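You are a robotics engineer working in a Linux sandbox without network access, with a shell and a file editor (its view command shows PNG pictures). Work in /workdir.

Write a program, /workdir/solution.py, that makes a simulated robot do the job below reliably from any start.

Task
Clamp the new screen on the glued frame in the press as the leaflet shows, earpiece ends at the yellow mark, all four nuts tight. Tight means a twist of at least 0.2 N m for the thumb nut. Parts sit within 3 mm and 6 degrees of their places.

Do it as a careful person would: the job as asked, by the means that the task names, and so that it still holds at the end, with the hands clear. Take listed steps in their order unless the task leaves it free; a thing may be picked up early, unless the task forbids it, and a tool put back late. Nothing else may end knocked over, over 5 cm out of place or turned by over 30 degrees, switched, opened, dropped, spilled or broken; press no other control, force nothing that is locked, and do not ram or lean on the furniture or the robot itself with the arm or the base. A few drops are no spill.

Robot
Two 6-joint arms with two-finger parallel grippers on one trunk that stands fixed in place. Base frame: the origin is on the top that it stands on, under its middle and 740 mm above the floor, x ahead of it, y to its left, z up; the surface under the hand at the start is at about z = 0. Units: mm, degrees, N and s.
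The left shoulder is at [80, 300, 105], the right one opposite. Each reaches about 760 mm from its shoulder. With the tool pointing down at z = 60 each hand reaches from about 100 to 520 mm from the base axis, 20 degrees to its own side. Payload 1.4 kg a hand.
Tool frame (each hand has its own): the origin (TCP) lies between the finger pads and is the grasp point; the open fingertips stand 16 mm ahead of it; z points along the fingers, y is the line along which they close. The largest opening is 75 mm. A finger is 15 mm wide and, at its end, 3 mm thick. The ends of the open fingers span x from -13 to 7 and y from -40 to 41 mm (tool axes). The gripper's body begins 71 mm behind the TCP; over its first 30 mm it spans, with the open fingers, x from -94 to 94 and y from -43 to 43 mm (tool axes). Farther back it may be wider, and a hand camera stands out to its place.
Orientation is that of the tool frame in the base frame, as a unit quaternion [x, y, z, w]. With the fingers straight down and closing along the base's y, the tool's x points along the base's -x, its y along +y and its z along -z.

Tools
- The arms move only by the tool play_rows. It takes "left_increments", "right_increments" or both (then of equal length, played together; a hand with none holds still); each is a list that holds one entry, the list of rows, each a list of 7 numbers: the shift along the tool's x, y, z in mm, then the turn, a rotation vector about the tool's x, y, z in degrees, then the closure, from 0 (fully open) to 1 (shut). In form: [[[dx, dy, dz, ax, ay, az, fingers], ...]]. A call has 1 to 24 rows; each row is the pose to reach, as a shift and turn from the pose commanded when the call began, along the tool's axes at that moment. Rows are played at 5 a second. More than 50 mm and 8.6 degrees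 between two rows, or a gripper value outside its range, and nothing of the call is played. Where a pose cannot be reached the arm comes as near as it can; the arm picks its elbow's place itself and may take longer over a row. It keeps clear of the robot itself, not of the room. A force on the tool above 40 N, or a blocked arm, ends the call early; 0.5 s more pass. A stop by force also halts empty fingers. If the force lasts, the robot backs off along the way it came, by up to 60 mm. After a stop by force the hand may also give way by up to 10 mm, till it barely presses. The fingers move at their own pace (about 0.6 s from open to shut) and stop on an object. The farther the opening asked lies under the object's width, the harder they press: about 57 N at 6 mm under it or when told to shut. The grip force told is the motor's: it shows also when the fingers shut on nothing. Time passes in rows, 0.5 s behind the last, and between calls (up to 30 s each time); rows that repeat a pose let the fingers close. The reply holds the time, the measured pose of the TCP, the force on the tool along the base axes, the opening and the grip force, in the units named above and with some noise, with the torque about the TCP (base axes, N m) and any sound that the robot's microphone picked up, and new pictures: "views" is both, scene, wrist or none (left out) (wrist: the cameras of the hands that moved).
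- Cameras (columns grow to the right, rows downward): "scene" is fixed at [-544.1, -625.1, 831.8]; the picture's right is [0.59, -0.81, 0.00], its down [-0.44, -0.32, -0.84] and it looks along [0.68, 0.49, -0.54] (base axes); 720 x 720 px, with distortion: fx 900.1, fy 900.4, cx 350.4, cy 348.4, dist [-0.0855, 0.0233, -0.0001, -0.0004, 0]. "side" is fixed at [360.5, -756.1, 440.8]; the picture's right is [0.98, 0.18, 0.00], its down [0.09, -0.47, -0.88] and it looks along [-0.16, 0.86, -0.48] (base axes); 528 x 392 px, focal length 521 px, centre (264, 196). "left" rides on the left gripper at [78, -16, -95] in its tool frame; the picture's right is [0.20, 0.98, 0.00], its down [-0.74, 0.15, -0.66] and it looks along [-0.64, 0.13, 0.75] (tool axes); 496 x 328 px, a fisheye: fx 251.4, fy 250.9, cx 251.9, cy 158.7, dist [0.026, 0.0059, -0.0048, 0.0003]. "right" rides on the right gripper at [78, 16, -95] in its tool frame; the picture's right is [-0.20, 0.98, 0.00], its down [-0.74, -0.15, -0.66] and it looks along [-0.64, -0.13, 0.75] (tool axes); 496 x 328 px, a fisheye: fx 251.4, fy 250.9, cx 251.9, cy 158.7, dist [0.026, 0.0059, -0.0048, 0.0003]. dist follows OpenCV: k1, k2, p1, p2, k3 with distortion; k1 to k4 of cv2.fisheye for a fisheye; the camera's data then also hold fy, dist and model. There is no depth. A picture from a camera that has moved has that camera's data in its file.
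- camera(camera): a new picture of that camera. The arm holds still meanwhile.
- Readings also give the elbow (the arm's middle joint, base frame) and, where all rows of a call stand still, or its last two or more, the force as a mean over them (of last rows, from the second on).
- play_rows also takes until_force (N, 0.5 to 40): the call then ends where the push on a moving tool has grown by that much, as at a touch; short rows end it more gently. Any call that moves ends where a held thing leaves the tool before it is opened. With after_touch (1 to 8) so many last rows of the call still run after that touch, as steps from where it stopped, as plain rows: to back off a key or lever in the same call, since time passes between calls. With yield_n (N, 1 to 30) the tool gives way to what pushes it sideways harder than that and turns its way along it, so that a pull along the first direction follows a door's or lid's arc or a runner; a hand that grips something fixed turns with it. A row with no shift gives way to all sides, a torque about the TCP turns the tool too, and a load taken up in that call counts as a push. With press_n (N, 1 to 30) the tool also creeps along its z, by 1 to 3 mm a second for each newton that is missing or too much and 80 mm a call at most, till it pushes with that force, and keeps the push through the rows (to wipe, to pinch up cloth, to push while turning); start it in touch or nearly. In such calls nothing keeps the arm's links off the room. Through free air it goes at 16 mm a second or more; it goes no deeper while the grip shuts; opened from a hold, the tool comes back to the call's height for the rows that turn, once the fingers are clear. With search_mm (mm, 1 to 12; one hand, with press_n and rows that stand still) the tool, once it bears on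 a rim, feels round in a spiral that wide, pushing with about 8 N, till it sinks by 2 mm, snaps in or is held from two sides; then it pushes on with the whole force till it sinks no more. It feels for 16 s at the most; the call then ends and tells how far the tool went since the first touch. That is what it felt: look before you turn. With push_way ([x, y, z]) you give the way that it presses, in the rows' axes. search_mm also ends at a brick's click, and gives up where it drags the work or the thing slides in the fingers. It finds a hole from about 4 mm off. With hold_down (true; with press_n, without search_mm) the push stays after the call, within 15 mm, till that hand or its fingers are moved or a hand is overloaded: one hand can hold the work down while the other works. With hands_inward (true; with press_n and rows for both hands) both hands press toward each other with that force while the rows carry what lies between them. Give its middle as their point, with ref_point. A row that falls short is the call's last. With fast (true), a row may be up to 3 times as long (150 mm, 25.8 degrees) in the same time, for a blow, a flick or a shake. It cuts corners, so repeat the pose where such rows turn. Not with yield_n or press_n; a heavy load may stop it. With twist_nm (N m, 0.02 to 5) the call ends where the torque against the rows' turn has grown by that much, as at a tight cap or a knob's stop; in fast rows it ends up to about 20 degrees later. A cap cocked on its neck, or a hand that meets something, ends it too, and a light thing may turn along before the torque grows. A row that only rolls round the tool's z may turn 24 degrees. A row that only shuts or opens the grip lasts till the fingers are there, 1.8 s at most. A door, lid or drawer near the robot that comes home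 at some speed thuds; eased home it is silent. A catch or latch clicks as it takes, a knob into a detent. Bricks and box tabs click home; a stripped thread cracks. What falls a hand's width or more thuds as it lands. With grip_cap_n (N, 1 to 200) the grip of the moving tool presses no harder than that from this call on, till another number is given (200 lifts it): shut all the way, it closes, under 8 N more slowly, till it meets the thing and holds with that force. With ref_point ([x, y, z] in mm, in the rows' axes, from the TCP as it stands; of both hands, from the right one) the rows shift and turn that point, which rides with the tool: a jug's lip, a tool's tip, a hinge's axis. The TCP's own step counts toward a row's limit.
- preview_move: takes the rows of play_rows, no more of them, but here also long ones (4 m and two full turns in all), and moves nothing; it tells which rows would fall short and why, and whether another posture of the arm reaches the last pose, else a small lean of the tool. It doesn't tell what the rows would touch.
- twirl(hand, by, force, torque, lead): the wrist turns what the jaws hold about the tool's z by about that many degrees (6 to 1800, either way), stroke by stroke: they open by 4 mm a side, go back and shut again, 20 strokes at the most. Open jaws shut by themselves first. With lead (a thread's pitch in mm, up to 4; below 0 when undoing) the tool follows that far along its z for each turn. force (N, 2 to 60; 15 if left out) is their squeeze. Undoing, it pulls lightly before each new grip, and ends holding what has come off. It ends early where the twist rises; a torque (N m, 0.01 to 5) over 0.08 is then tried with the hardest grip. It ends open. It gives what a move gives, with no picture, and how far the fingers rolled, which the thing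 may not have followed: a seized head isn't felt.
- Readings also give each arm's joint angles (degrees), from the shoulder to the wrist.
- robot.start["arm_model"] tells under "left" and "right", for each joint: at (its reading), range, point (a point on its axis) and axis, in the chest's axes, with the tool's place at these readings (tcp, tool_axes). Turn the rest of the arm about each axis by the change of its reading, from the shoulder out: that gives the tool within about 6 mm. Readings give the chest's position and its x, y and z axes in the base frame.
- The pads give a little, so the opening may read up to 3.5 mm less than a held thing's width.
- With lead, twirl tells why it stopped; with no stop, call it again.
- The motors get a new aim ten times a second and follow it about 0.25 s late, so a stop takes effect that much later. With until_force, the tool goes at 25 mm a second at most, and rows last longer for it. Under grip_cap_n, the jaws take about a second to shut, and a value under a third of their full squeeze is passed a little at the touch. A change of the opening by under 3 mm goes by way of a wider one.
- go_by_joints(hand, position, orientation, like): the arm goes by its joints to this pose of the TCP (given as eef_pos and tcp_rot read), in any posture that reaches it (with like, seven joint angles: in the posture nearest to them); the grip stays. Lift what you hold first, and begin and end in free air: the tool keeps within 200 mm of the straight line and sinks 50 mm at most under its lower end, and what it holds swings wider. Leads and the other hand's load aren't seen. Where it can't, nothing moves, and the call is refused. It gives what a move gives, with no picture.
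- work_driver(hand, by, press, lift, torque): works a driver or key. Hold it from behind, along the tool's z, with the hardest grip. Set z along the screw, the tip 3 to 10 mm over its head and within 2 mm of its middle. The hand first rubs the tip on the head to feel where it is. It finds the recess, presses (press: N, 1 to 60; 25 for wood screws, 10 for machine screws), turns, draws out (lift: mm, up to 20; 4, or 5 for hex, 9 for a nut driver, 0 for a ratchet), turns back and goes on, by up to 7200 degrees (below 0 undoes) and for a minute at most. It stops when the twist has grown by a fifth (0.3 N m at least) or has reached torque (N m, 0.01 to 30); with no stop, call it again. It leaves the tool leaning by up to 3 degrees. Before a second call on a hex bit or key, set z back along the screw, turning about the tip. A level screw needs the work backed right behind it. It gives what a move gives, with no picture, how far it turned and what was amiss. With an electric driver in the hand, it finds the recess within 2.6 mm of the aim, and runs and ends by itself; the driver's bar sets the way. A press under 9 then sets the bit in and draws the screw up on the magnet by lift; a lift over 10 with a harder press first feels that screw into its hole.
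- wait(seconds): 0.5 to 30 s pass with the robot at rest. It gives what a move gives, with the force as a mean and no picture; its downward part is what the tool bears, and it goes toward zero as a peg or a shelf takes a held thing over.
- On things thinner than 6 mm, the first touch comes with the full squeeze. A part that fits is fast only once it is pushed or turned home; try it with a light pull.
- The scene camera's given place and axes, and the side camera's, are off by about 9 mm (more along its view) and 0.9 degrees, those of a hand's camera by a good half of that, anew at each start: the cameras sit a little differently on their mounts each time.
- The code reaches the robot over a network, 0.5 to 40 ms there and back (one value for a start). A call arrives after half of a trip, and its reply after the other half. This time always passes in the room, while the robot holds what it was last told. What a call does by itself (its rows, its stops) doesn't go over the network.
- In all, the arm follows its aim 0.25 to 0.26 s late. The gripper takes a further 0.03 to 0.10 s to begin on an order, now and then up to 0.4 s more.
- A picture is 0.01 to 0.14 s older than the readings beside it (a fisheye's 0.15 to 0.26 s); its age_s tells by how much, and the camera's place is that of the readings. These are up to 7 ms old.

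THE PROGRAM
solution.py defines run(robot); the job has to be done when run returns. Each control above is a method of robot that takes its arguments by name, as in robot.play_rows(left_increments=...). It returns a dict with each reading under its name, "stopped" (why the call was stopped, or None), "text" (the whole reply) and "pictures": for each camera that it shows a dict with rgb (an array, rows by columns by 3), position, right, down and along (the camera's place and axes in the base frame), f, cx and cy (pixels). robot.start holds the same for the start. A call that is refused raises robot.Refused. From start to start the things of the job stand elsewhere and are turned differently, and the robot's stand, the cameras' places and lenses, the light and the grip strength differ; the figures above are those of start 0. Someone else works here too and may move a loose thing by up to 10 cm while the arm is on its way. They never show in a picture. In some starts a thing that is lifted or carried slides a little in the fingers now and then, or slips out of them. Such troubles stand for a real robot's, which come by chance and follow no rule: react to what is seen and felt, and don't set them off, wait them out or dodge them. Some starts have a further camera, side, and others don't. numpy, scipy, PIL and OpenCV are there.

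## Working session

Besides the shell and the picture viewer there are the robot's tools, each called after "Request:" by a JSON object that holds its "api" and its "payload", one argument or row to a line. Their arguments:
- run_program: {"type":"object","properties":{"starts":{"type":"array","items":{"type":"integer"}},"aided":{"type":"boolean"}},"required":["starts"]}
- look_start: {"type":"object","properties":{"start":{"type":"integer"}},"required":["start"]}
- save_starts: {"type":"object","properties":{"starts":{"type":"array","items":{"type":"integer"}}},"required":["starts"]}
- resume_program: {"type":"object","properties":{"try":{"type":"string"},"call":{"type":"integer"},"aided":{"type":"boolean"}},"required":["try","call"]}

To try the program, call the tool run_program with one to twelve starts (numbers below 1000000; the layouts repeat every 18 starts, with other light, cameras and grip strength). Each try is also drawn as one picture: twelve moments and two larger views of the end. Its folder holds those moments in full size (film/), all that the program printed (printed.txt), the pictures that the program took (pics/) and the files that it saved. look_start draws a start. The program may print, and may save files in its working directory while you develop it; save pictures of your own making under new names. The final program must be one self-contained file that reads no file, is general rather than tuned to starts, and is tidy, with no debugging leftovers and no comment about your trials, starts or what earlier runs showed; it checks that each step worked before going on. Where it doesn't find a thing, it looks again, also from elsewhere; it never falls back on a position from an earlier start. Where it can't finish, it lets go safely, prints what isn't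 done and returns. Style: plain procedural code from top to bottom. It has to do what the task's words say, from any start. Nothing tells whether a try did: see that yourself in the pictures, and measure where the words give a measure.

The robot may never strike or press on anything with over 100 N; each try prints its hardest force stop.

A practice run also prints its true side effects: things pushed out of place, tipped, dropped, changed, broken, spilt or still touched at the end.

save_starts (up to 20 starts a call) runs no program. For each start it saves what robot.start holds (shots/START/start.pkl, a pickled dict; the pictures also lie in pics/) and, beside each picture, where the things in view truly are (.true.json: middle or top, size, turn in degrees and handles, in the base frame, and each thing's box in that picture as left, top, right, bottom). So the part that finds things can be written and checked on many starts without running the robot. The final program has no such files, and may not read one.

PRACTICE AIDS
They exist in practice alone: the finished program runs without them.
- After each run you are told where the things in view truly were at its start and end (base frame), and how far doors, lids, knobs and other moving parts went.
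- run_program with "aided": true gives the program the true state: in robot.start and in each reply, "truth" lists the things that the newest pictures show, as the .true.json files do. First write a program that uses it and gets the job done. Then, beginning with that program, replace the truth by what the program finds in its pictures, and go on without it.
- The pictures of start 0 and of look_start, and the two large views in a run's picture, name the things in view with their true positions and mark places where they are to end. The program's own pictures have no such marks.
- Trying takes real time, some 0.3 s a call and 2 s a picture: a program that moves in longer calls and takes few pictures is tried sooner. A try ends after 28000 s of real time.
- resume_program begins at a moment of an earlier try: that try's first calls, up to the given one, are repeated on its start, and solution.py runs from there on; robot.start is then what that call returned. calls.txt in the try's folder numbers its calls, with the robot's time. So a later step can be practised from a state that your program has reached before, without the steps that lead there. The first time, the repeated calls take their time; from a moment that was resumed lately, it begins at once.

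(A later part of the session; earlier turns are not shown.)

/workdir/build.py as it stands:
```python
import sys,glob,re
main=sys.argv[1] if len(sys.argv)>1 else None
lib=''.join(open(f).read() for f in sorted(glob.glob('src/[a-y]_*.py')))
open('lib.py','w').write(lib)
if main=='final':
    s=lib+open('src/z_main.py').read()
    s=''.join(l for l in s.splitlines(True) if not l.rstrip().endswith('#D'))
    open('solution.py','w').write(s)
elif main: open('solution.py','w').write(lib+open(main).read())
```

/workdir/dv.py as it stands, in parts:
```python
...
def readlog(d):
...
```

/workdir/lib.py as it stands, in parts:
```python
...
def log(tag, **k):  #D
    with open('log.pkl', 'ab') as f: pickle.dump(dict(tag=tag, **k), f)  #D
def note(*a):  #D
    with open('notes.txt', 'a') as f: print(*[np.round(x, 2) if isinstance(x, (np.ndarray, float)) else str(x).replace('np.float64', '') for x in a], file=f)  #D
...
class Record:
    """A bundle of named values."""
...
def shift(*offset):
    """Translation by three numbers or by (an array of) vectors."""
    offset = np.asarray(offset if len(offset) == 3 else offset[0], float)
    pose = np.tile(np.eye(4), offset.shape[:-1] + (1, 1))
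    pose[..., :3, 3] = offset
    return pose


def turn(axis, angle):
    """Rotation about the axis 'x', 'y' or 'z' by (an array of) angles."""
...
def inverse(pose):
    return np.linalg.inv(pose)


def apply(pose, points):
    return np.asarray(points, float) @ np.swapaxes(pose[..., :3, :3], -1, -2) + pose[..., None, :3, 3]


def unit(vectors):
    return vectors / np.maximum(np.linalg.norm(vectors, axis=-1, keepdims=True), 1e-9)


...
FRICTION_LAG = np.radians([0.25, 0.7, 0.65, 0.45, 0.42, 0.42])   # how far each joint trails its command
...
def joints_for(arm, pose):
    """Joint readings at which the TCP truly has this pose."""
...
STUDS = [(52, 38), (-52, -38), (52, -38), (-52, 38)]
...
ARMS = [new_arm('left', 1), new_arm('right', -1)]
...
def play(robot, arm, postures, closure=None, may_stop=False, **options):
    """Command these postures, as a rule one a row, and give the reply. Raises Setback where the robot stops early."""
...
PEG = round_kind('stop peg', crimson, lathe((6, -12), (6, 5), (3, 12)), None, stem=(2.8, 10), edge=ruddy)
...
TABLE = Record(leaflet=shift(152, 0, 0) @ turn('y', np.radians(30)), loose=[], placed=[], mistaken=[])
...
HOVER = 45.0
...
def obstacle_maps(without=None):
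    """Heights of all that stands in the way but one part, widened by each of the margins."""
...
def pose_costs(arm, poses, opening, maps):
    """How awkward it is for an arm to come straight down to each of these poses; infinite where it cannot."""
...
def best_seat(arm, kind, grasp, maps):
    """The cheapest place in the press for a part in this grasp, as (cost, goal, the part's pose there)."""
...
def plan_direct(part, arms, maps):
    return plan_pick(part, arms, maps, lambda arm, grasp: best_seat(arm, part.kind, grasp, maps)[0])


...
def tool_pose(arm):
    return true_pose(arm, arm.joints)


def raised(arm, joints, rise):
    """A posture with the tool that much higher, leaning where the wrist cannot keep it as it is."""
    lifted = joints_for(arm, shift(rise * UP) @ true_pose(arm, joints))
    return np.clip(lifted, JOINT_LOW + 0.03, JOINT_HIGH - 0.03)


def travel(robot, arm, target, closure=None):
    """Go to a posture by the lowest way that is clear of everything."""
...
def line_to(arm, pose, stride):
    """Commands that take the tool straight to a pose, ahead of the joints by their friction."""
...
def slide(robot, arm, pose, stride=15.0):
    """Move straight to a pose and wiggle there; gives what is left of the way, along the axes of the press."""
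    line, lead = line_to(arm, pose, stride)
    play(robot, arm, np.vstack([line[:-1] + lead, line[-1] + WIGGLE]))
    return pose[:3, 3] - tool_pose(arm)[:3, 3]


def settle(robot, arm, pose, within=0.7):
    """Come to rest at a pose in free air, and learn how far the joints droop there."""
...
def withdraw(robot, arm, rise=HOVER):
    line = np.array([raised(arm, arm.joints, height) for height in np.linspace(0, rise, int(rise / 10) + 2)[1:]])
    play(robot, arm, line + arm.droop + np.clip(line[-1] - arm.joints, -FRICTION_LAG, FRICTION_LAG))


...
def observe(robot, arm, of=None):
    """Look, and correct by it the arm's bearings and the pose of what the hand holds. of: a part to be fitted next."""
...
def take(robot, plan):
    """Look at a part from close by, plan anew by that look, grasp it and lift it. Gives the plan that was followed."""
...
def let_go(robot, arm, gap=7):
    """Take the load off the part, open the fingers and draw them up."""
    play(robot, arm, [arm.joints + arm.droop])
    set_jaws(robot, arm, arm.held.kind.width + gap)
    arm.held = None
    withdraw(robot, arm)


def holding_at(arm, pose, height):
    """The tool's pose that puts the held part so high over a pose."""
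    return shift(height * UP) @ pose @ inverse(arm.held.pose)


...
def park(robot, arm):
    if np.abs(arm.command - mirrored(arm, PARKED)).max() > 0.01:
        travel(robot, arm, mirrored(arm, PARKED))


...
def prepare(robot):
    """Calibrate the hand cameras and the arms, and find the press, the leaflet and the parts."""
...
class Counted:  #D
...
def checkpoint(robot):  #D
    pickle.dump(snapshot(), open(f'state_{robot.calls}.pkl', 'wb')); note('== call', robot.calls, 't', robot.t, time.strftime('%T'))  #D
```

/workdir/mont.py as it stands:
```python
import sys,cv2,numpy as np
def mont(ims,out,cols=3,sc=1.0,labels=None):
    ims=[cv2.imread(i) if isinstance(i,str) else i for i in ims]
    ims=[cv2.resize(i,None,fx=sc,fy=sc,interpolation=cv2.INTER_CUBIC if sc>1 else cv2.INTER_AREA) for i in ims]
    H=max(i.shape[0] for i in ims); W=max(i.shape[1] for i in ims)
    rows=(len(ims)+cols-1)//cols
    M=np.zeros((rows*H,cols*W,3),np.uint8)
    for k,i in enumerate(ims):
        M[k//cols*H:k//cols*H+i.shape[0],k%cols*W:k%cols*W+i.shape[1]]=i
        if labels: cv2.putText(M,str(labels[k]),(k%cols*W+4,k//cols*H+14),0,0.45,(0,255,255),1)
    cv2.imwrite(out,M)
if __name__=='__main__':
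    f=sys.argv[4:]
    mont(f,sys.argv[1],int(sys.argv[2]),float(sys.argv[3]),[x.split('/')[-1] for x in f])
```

```bash
cd /workdir && cat m_dev.py m_exp.py dv.py summ.py src/y_debug.py t45.py; ls runs
```

```text
def run(robot):
    import traceback
    robot = Counted(robot)
    try:
        log('start', truth=robot.start.get('truth')); prepare(robot)
        rounds = 0
        for kind in KINDS:
            fails = 0
            while free_goals(kind) and fails < 2:
                checkpoint(robot)
                try:
                    install(robot, kind)
                    if kind is NUT and any(a.held for a in ARMS):
                        checkpoint(robot); return
                except Setback as e:
                    note('SETBACK', e); fails += 1; rounds += 1
                    free_hands(robot); survey(robot, rounds)
    except Exception:
        note(traceback.format_exc()); print(traceback.format_exc()[-300:])


def creep(robot, arm, pose, rounds, first=0.85):
    goal = joints_for(arm, pose); tol = np.radians([0.03, 0.05, 0.05, 0.07, 0.08, 0.2]); way = np.zeros(6); out = []
    for _ in range(rounds):
        e = goal - arm.joints; new = np.sign(e) * (np.abs(e) > tol)
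        cmd = np.where(new == 0, goal + arm.droop, np.where(new == way, arm.command + e + 0.08 * new * FRICTION_LAG, goal + arm.droop + first * new * FRICTION_LAG))
        way = new; play(robot, arm, [cmd]); out.append(pose[:3, 3] - tool_pose(arm)[:3, 3])
    return out

def led(arm, poses, gain=1.0):
    line = joints_for(arm, poses); d = np.diff(np.vstack([arm.joints, line]), axis=0)
    return line + arm.droop + gain * FRICTION_LAG * np.tanh(d / np.radians(0.03))

def run(robot):
    import traceback
    robot = Counted(robot); rng = np.random.default_rng(1)
    try:
        prepare(robot)
        arm = ARMS[1]
        for n in range(25):
            poses = []
            yaw0 = rng.uniform(-100, 140); tilt0 = rng.uniform(-25, 40)
            for _ in range(3000):
                a = rng.uniform(-1.6, 2.0); r = rng.uniform(70, 280)
                T = shift(60 + r * np.cos(a), -300 + r * np.sin(a), rng.choice([18, 60])) @ pointing(yaw0 + rng.uniform(-10, 10), tilt0 + rng.uniform(-8, 8))
                if joint_room(backward(arm, T)) > 1: poses.append(T)
                if len(poses) == 20: break
            if len(poses) < 5: continue
            st = step_between(forward(arm, arm.command), np.array(poses))
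            try:
                r = robot.preview_move(right_increments=[np.column_stack([st[:, :3], np.degrees(st[:, 3:]), np.full(len(st), 0.5)]).tolist()])
                log('preview', poses=poses, r={k: v for k, v in r.items() if k != 'pictures'})
            except robot.Refused as e: note('refused', e)
        for peg in range(2):
            parts = [p for p in TABLE.loose if p.kind is PEG]
            plans = sorted(filter(None, (plan_direct(p, ARMS, obstacle_maps(p)) for p in parts)), key=lambda p: p.cost); plan = plans[0 if peg == 0 else min(3, len(plans) - 1)]
            arm = plan.arm
            for o in ARMS:
                if o is not arm: park(robot, o)
            take(robot, plan)
            cost, goal, seat = best_seat(arm, PEG, inverse(arm.held.pose), obstacle_maps())
            travel(robot, arm, joints_for(arm, holding_at(arm, seat, HOVER))); observe(robot, arm)
            slide(robot, arm, holding_at(arm, seat, 16)); observe(robot, arm)
            at = lambda h, x=0, y=0: shift(x, y, 0) @ holding_at(arm, seat, h)
            for trial in range(16):
                t0 = robot.t; off = (trial >= 8) * 1.5 * np.array([np.cos(trial * 2.4), np.sin(trial * 2.4)])
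                glide(robot, arm, joints_for(arm, at(25, *rng.uniform(-8, 8, 2))))
                m0 = slide(robot, arm, at(12.5, *off))
                ms = creep(robot, arm, at(12.5, *off), 4)
                play(robot, arm, led(arm, np.array([at(h, *off) for h in (12, 11, 10, 9, 8, 7, 6.5)])))
                e = at(6.5)[:3, 3] - tool_pose(arm)[:3, 3]; res = [e]
                depth = (2.0, 4.0)[trial % 2]; k = 0
                while tool_pose(arm)[2, 3] > at(8.8)[2, 3] and k < 6:
                    n = np.arange(16) + 16 * k; rad = 0.7 + n / 8 * 0.35; k += 1
                    play(robot, arm, led(arm, np.array([at(10 - depth, *(off + r * np.array([np.cos(a), np.sin(a)]))) for r, a in zip(rad, n * np.pi / 4)])))
                    res.append(at(6.5)[:3, 3] - tool_pose(arm)[:3, 3])
                s = slide(robot, arm, at(1), 3.0) if k < 6 else None
                log('trial', peg=peg, h=arm.name, tilt=np.degrees(np.arccos(-at(0)[2, 2])), trial=trial, off=off, m0=m0, ms=ms, res=res, k=k, s=s, depth=depth, t=robot.t - t0, droop=arm.droop)
                if trial < 15: withdraw(robot, arm, 22)
                if trial % 4 == 3 and trial < 15: observe(robot, arm)
            if s is None: return
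            let_go(robot, arm); TABLE.placed.append(Record(kind=PEG, pose=goal))
    except Exception:
        note(traceback.format_exc()); print(traceback.format_exc()[-300:])
from lib import *
import lib,glob,re,os
from mont import mont
from PIL import Image
KN={k.name:k for k in KINDS}
def readlog(d):
    L=[]
    with open(f'runs/{d}/log.pkl','rb') as f:
        while True:
            try: L.append(pickle.load(f))
            except Exception: break
    files=[f for f in sorted(glob.glob(f'runs/{d}/pics/*.png'),key=lambda f:int(os.path.basename(f).split('_')[0])) if re.search('_(left|right).png',f) and not os.path.basename(f).startswith('000_')]
    P=[]
    for i,e in enumerate(L):
        if e['tag']=='pic': e['truth']=L[i-1].get('truth'); e['t']=L[i-1].get('t'); e['i']=i; P.append(e)
    if len(files)>len(P): files=files[-len(P):] if P and not np.array_equal(np.array(Image.open(files[0]))[100,100:140,:3],P[0]['sig']) else files
    for e,f in zip(P,files): e['file']=f; e['call']=int(os.path.basename(f).split('_')[0])
    return L,P
def view_of(e,state=None):
    restore(state or e['state']); arm=[a for a in ARMS if a.name==e['h']][0]; arm.joints=e['q']; arm.opening=e['w']
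    return arm,make_view(arm,dict(e['pic'],rgb=np.array(Image.open(e['file']))[...,:3]))
def crop(v,c,half=(60,60),sc=4,draw=(),gain=1.0):
    M=np.array([[sc,0,-sc*(c[0]-half[0])],[0,sc,-sc*(c[1]-half[1])]],float)
    im=cv2.warpAffine(np.clip(255*(np.clip(v.rgb*gain,0,255)/255)**0.8,0,255).astype(np.uint8)[...,::-1].copy(),M,(2*half[0]*sc,2*half[1]*sc),flags=cv2.INTER_CUBIC)
    for pts,col in draw:
        for p in pixels(v,apply(inverse(v.camera),pts)):
            q=M@[*p,1]
            if np.abs(q).max()<5000: cv2.circle(im,(int(round(q[0])),int(round(q[1]))),1,col,-1)
    return im
def tcp_px(v,p=(0,0,16)): return pixels(v,apply(inverse(v.arm.mount),[p]))[0]
def overlay(arm,v):
    d=[(np.vstack([ring(3,24,h,12) for h in HOLES]+[ring(3,STUD_TOP,s,12) for s in STUDS]),(0,255,0))]
    if arm.held:
        T=tool_pose(arm)@arm.held.pose; k=arm.held.kind
        d.append((sample_line(outline(apply(T,k.body),v.camera[:3,3]),2)[0],(255,255,0)))
        if k is PEG: d.append((apply(T,ring(2.5,-22,count=12)),(0,255,255)))
        for r,c in k.bores: d.append((apply(T,ring(r,k.half,c,12)),(0,255,255)))
    return d
def sheet(P,idx,half=(55,55),sc=3,cols=4,out='v/a.png',over=True,at=(0,0,16)):
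    ims=[]
    for i in idx:
        arm,v=view_of(P[i]); ims.append(crop(v,tcp_px(v,at),half,sc,overlay(arm,v) if over else ()))
    mont(ims,out,cols,1,[f"{i} c{P[i]['call']}" for i in idx])
import sys,re
# compact one-line-per-attempt summary of notes.txt
for d in sys.argv[1:]:
    print('##',d); line=''
    for l in open(f'runs/{d}/notes.txt'):
        l=re.sub(r'\s+',' ',l.strip()).replace('[ ','[').replace(' ]',']'); l=re.sub(r'(\.\d)\d+',r'\1',l)
        if l.startswith('=='): print(line); line='c'+l.split()[2]
        elif l.startswith(('travel','bearings','settle','held','goal','grip','close fit')): pass
        elif l.startswith('stop:'): line+=' | STOP '+l[6:][-150:].replace('; the commanded pose is now the measured one','').replace('it sank and bears again, or is held from two sides','sank').replace('tool went since the first touch','')[-90:]
        elif l.startswith(('entered','seated')): line+=' | '+l[0]+l[l.index('['):l.index(']')+1]
        else: line+=' | '+l[:110]
    print(line)
def snapshot():  #D
    part = lambda p: p and (KINDS.index(p.kind), p.pose)  #D
    return dict(arms=[dict(a.__dict__, held=part(a.held), sights=list(a.sights)) for a in ARMS], leaflet=TABLE.leaflet, loose=[part(p) for p in TABLE.loose], placed=[part(p) for p in TABLE.placed])  #D
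def restore(s):  #D
    part = lambda p: p and Record(kind=KINDS[p[0]], pose=next((g for g in KINDS[p[0]].goals if np.allclose(g, p[1])), p[1]))  #D
    for a, d in zip(ARMS, s['arms']): a.__dict__.update(d); a.held = part(a.held); a.sights = list(a.sights)  #D
    TABLE.leaflet, TABLE.loose, TABLE.placed = s['leaflet'], [part(p) for p in s['loose']], [part(p) for p in s['placed']]  #D
class Counted:  #D
    def __init__(self, robot): self.robot, self.start, self.Refused, self.calls = robot, robot.start, robot.Refused, 0  #D
    def __getattr__(self, name):  #D
        def call(**k):  #D
            r = getattr(self.robot, name)(**k); self.calls += 1; self.t = r.get('t'); return r  #D
        return call  #D
def checkpoint(robot):  #D
    pickle.dump(snapshot(), open(f'state_{robot.calls}.pkl', 'wb')); note('== call', robot.calls, 't', robot.t, time.strftime('%T'))  #D
from dv import *
import matplotlib; matplotlib.use('Agg'); import matplotlib.pyplot as plt
fig,ax=plt.subplots(2,3,figsize=(15,9))
for d,c in(('010_start3','b'),('010_start7','r')):
    L,P=readlog(d); pl=[e for e in L if e['tag']=='play']
    for a,b in zip(pl,pl[1:]):
        if b['t']-a['t']<1.0 and b['T'][2,3]<75 and b['w']<15:
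            for j in range(6): ax.flat[j].plot(np.degrees(b['cmd']-a['q'])[j],np.degrees(b['q']-a['q'])[j],c+'.')
for j in range(6): ax.flat[j].grid(); ax.flat[j].set_title(f'J{j+1} moved vs cmd-q')
plt.tight_layout(); plt.savefig('v/a.png',dpi=80)
002_start3
003_start0
004_start0
004_start16
004_start3
004_start7
005_start12
005_start8
006_start1
006_start2
007_start0
007_start10
007_start12
007_start14
007_start15
007_start17
007_start2
007_start3
007_start4
007_start5
007_start7
007_start9
008_start0
008_start12
008_start3
009_start0
009_start15
009_start3
009_start7
010_start3
010_start7
```

```bash
cd /workdir && cat > pl.py <<'E'
import numpy as np, cv2
COL=[(200,60,0),(0,0,220),(0,150,0),(160,0,160),(0,140,200),(90,90,90)]
def panel(series,title='',size=(420,320),xr=None,yr=None,line=False):
    im=np.full((size[1],size[0],3),255,np.uint8)
    allp=np.vstack([np.asarray(s,float).reshape(-1,2) for s in series if len(s)])
    xr=xr or (allp[:,0].min(),allp[:,0].max()+1e-9); yr=yr or (allp[:,1].min(),allp[:,1].max()+1e-9)
    f=lambda x,y:(int(40+(x-xr[0])/(xr[1]-xr[0])*(size[0]-50)),int(size[1]-20-(y-yr[0])/(yr[1]-yr[0])*(size[1]-40)))
    def ticks(r):
        s=10**np.floor(np.log10((r[1]-r[0])/3)); s*=next(k for k in (1,2,5,10) if (r[1]-r[0])/(s*k)<=9)
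        return np.arange(np.ceil(r[0]/s),np.floor(r[1]/s)+1)*s
    for x in ticks(xr): cv2.line(im,f(x,yr[0]),f(x,yr[1]),(120,120,120) if abs(x)<1e-9 else (225,225,225)); cv2.putText(im,f'{x:.3g}',(f(x,0)[0]-10,size[1]-5),0,0.35,(0,0,0))
    for y in ticks(yr): cv2.line(im,f(xr[0],y),f(xr[1],y),(120,120,120) if abs(y)<1e-9 else (225,225,225)); cv2.putText(im,f'{y:.3g}',(2,f(0,y)[1]+3),0,0.35,(0,0,0))
    for k,s in enumerate(series):
        pts=[f(*p) for p in np.asarray(s,float).reshape(-1,2)]
        for p in pts: cv2.circle(im,p,2,COL[k%6],-1)
        if line:
            for a,b in zip(pts,pts[1:]): cv2.line(im,a,b,COL[k%6],1)
    cv2.putText(im,title,(42,14),0,0.45,(0,0,0)); return im
def save(panels,cols=3,out='v/a.png'):
    while len(panels)%cols: panels.append(np.full_like(panels[0],255))
    cv2.imwrite(out,np.vstack([np.hstack(panels[i:i+cols]) for i in range(0,len(panels),cols)]))
E
cat > t45.py <<'E'
from dv import *
import pl
S=[[[],[]] for j in range(6)]
for k,d in enumerate(('010_start3','010_start7')):
    L,P=readlog(d); p=[e for e in L if e['tag']=='play']
    for a,b in zip(p,p[1:]):
        if b['t']-a['t']<1.0 and b['T'][2,3]<75 and b['w']<15:
            for j in range(6): S[j][k].append((np.degrees(b['cmd']-a['q'])[j],np.degrees(b['q']-a['q'])[j]))
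pl.save([pl.panel(S[j],f'J{j+1} moved vs cmd-q',xr=(-1.5,1.5),yr=(-.8,.8)) for j in range(6)])
E
python3 t45.py
```

```text
(no output)
```

View /workdir/v/a.png

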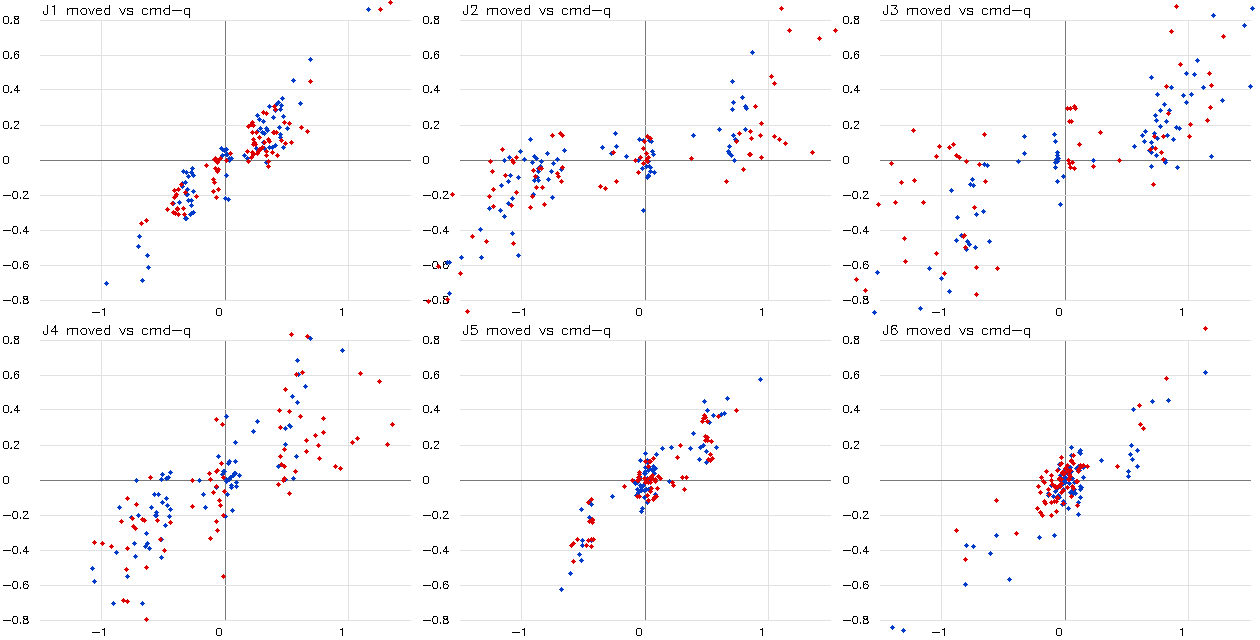

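```bash
cd /workdir && cat > m_exp.py <<'E'


def poke(robot, arm, at, aim, depth=4):
    line = joints_for(arm, np.array([at(h, *aim) for h in (17, 13, 11.5, 10, 10 - depth / 2, 10 - depth)]))
    lead = FRICTION_LAG * np.where(line[-1] > line[0], 1, -1)
    up = raised(arm, arm.joints, 4)
    play(robot, arm, np.vstack([up - lead, line[0] - 2 * lead, line[0] - lead, line[0] + lead, line[1:] + lead]) + arm.droop)

def tip(arm, seat):
    return apply(tool_pose(arm) @ arm.held.pose, [[0, 0, -22]])[0] - apply(seat, [[0, 0, -22]])[0]

def run(robot):
    import traceback
    robot = Counted(robot); rng = np.random.default_rng(1)
    try:
        prepare(robot); checkpoint(robot)
        for peg in range(2):
            parts = [p for p in TABLE.loose if p.kind is PEG]
            plans = sorted(filter(None, (plan_direct(p, ARMS, obstacle_maps(p)) for p in parts)), key=lambda p: p.cost); plan = plans[0 if peg == 0 else min(3, len(plans) - 1)]
            arm = plan.arm
            for o in ARMS:
                if o is not arm: park(robot, o)
            take(robot, plan)
            cost, goal, seat = best_seat(arm, PEG, inverse(arm.held.pose), obstacle_maps())
            travel(robot, arm, joints_for(arm, holding_at(arm, seat, HOVER))); observe(robot, arm)
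            slide(robot, arm, holding_at(arm, seat, 16)); observe(robot, arm)
            at = lambda h, x=0, y=0: shift(x, y, 0) @ holding_at(arm, seat, h)
            settle(robot, arm, at(14)); checkpoint(robot)
            # A: pokes over a known flat spot, to see how repeatable they are; then over a grid about the hole
            corr = np.zeros(2)
            for k, want in enumerate([np.array([0, 8.0 * np.sign(seat[1, 3])])] * 5 + [np.array([x, y]) * 0.8 for x in (0, -1, 1, -2, 2) for y in (0, -1, 1, -2, 2)]):
                poke(robot, arm, at, want + corr); p = tip(arm, seat)
                log('poke', peg=peg, k=k, want=want, cmd=want + corr, p=p, F=arm.force)
                if p[2] > 8.7: corr = corr + 0.6 * (want - p[:2])
                else: withdraw(robot, arm, 6)
            # stiffness: press on the flat and drag
            poke(robot, arm, at, np.array([0, 8.0 * np.sign(seat[1, 3])]), 6); base = arm.command
            for d in ([4, 0], [8, 0], [12, 0], [0, 0], [0, 4], [0, 8], [0, 12], [0, 0]):
                d = np.array(d) * [1, np.sign(seat[1, 3])]
                play(robot, arm, [base + joints_for(arm, at(4, *d)) - joints_for(arm, at(4))] * 2)
                log('drag', peg=peg, d=d, p=tip(arm, seat), F=arm.force, lag=np.degrees(arm.command - arm.joints))
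            withdraw(robot, arm, 12); observe(robot, arm)
            # B: tilt and drag
            away = unit(seat[:2, 3] - min(STUDS, key=lambda s: np.linalg.norm(seat[:2, 3] - s)))
            ways = []
            for a in np.radians(np.arange(0, 360, 30)):
                lean = turn('z', a) @ turn('y', np.radians(14)) @ turn('z', -a)
                T = shift(seat[:3, 3] + [0, 0, -12]) @ lean @ shift(-seat[:3, 3] + [0, 0, 22]) @ at(0)
                ways.append((pose_costs(arm, T[None], 12, obstacle_maps())[0], a))
            note(ways); a = min(ways)[1]; u = np.array([np.cos(a), np.sin(a), 0])
            def leaning(angle, along, h, off):
                lean = turn('z', a) @ turn('y', np.radians(angle)) @ turn('z', -a)
                return shift(seat[:3, 3] + [*off, h - 22] + along * u) @ lean @ shift(-seat[:3, 3] + [0, 0, 22]) @ at(0)
            for trial in range(9):
                off = (trial > 0) * 1.6 * np.array([np.cos(trial * np.pi / 4), np.sin(trial * np.pi / 4)]); ps = []
                slide(robot, arm, leaning(14, -2, 15, off)); ps.append(tip(arm, seat))
                for T, stride in [(leaning(14, -2, 7, off), 2), (leaning(14, 10, 7, off), 3), (leaning(0, 8, 5, off), 2), (leaning(0, 0, 3, off), 3)]:
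                    line, lead = line_to(arm, T, stride)
                    if len(ps) > 1:
                        q0 = joints_for(arm, last); q1 = joints_for(arm, T)
                        line = np.linspace(q0, q1, 7)[1:] + arm.droop; lead = lead0
                    else: lead0 = lead * [0, 1, 1, 0, 0, 0]
                    play(robot, arm, line + lead); last = T; ps.append(tip(arm, seat))
                log('tilt', peg=peg, trial=trial, off=off, u=u, ps=ps)
                if trial < 8 or ps[-1][2] > 7: withdraw(robot, arm, 16)
                if trial % 3 == 2 and trial < 8: observe(robot, arm)
            if ps[-1][2] > 7: return
            slide(robot, arm, at(-2), 4.0)
            let_go(robot, arm); TABLE.placed.append(Record(kind=PEG, pose=goal))
    except Exception:
        note(traceback.format_exc()); print(traceback.format_exc()[-300:])
E
python3 build.py m_exp.py && python3 -c "import solution"
```

```text
(no output)
```

Request:
{"api": "run_program", "payload": {
  "starts": [3,8]
}}

```text
start 3: the program ran to its end; ended at 529 s after 291 calls; force stops 0; side effects: press peg is still touched; picture: runs/011_start3/film.png
truly, at the start (base frame, mm): bed pad middle [430.0, 305.0, 18.0], turned -90.0 degrees; glued frame middle [340.0, 305.0, 19.0], turned -90.0 degrees; new screen middle [250.0, 305.0, 17.0], turned -90.0 degrees; pressure plate middle [448.0, -279.0, 14.0], turned -51.0 degrees; stop peg middle [218.0, 46.0, 25.0], turned -4.0 degrees; stop peg middle [332.0, -176.0, 25.0], turned 25.0 degrees; stop peg middle [431.0, -99.0, 25.0], turned 107.0 degrees; stop peg middle [438.0, -15.0, 25.0], turned 109.0 degrees; stop peg middle [129.0, -104.0, 17.0], turned 173.0 degrees; stop peg middle [221.0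, -84.0, 25.0], turned -97.0 degrees; clamp bar middle [340.0, 405.0, 13.0], turned -90.0 degrees; clamp bar middle [340.0, 455.0, 13.0], turned -90.0 degrees; nylon spacer middle [235.0, -146.0, 13.0], turned -69.0 degrees; nylon spacer middle [452.0, 38.0, 13.0], turned -26.0 degrees; nylon spacer middle [342.0, -302.0, 5.0], turned 120.0 degrees; nylon spacer middle [540.0, -194.0, 5.0], turned -162.0 degrees
truly, at the end (base frame, mm): bed pad middle [430.0, 305.0, 18.0], turned -90.0 degrees; glued frame middle [340.0, 305.0, 19.0], turned -90.0 degrees; new screen middle [250.0, 305.0, 17.0], turned -90.0 degrees; pressure plate middle [448.0, -279.0, 14.0], turned -51.0 degrees; stop peg middle [340.0, 169.0, 31.0], turned -4.0 degrees; stop peg middle [332.0, -176.0, 25.0], turned 25.0 degrees; stop peg middle [338.0, 28.0, 58.0], turned 127.0 degrees; stop peg middle [438.0, -15.0, 25.0], turned 109.0 degrees; stop peg middle [129.0, -104.0, 17.0], turned 173.0 degrees; stop peg middle [221.0, -84.0, 25.0], turned -97.0 degrees; clamp bar middle [340.0, 405.0, 13.0], turned -90.0 degrees; clamp bar middle [340.0, 455.0, 13.0], turned -90.0 degrees; nylon spacer middle [235.0, -146.0, 13.0], turned -69.0 degrees; nylon spacer middle [452.0, 38.0, 13.0], turned -26.0 degrees; nylon spacer middle [342.0, -302.0, 5.0], turned 120.0 degrees; nylon spacer middle [540.0, -194.0, 5.0], turned -162.0 degrees

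start 8: the program ran to its end; ended at 530 s after 288 calls; force stops 0; side effects: press peg is still touched; picture: runs/011_start8/film.png
truly, at the start (base frame, mm): bed pad middle [480.0, 305.0, 18.0], turned -90.0 degrees; glued frame middle [390.0, 305.0, 19.0], turned -90.0 degrees; new screen middle [300.0, 305.0, 17.0], turned -90.0 degrees; pressure plate middle [474.0, -106.0, 14.0], turned -100.0 degrees; stop peg middle [297.0, 192.0, 25.0], turned -145.0 degrees; stop peg middle [483.0, 27.0, 25.0], turned -146.0 degrees; stop peg middle [246.0, 114.0, 17.0], turned 23.0 degrees; stop peg middle [205.0, 107.0, 17.0], turned 16.0 degrees; stop peg middle [378.0, -78.0, 25.0], turned 1.0 degrees; stop peg middle [227.0, -309.0, 17.0], turned 165.0 degrees; clamp bar middle [390.0, 405.0, 13.0], turned -90.0 degrees; clamp bar middle [502.0, 457.0, 13.0], turned 75.0 degrees; nylon spacer middle [172.0, -216.0, 5.0], turned 37.0 degrees; nylon spacer middle [574.0, -180.0, 5.0], turned -50.0 degrees; nylon spacer middle [299.0, 79.0, 13.0], turned 158.0 degrees; nylon spacer middle [299.0, -3.0, 13.0], turned -176.0 degrees
truly, at the end (base frame, mm): bed pad middle [480.0, 305.0, 18.0], turned -90.0 degrees; glued frame middle [390.0, 305.0, 19.0], turned -90.0 degrees; new screen middle [300.0, 305.0, 17.0], turned -90.0 degrees; pressure plate middle [474.0, -106.0, 14.0], turned -100.0 degrees; stop peg middle [390.0, 169.0, 31.0], turned -165.0 degrees; stop peg middle [483.0, 27.0, 25.0], turned -146.0 degrees; stop peg middle [246.0, 114.0, 17.0], turned 23.0 degrees; stop peg middle [205.0, 107.0, 17.0], turned 16.0 degrees; stop peg middle [389.0, 26.0, 59.0], turned 3.0 degrees; stop peg middle [227.0, -309.0, 17.0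], turned 165.0 degrees; clamp bar middle [390.0, 405.0, 13.0], turned -90.0 degrees; clamp bar middle [502.0, 457.0, 13.0], turned 75.0 degrees; nylon spacer middle [172.0, -216.0, 5.0], turned 37.0 degrees; nylon spacer middle [574.0, -180.0, 5.0], turned -50.0 degrees; nylon spacer middle [299.0, 79.0, 13.0], turned 158.0 degrees; nylon spacer middle [299.0, -3.0, 13.0], turned -176.0 degrees
```

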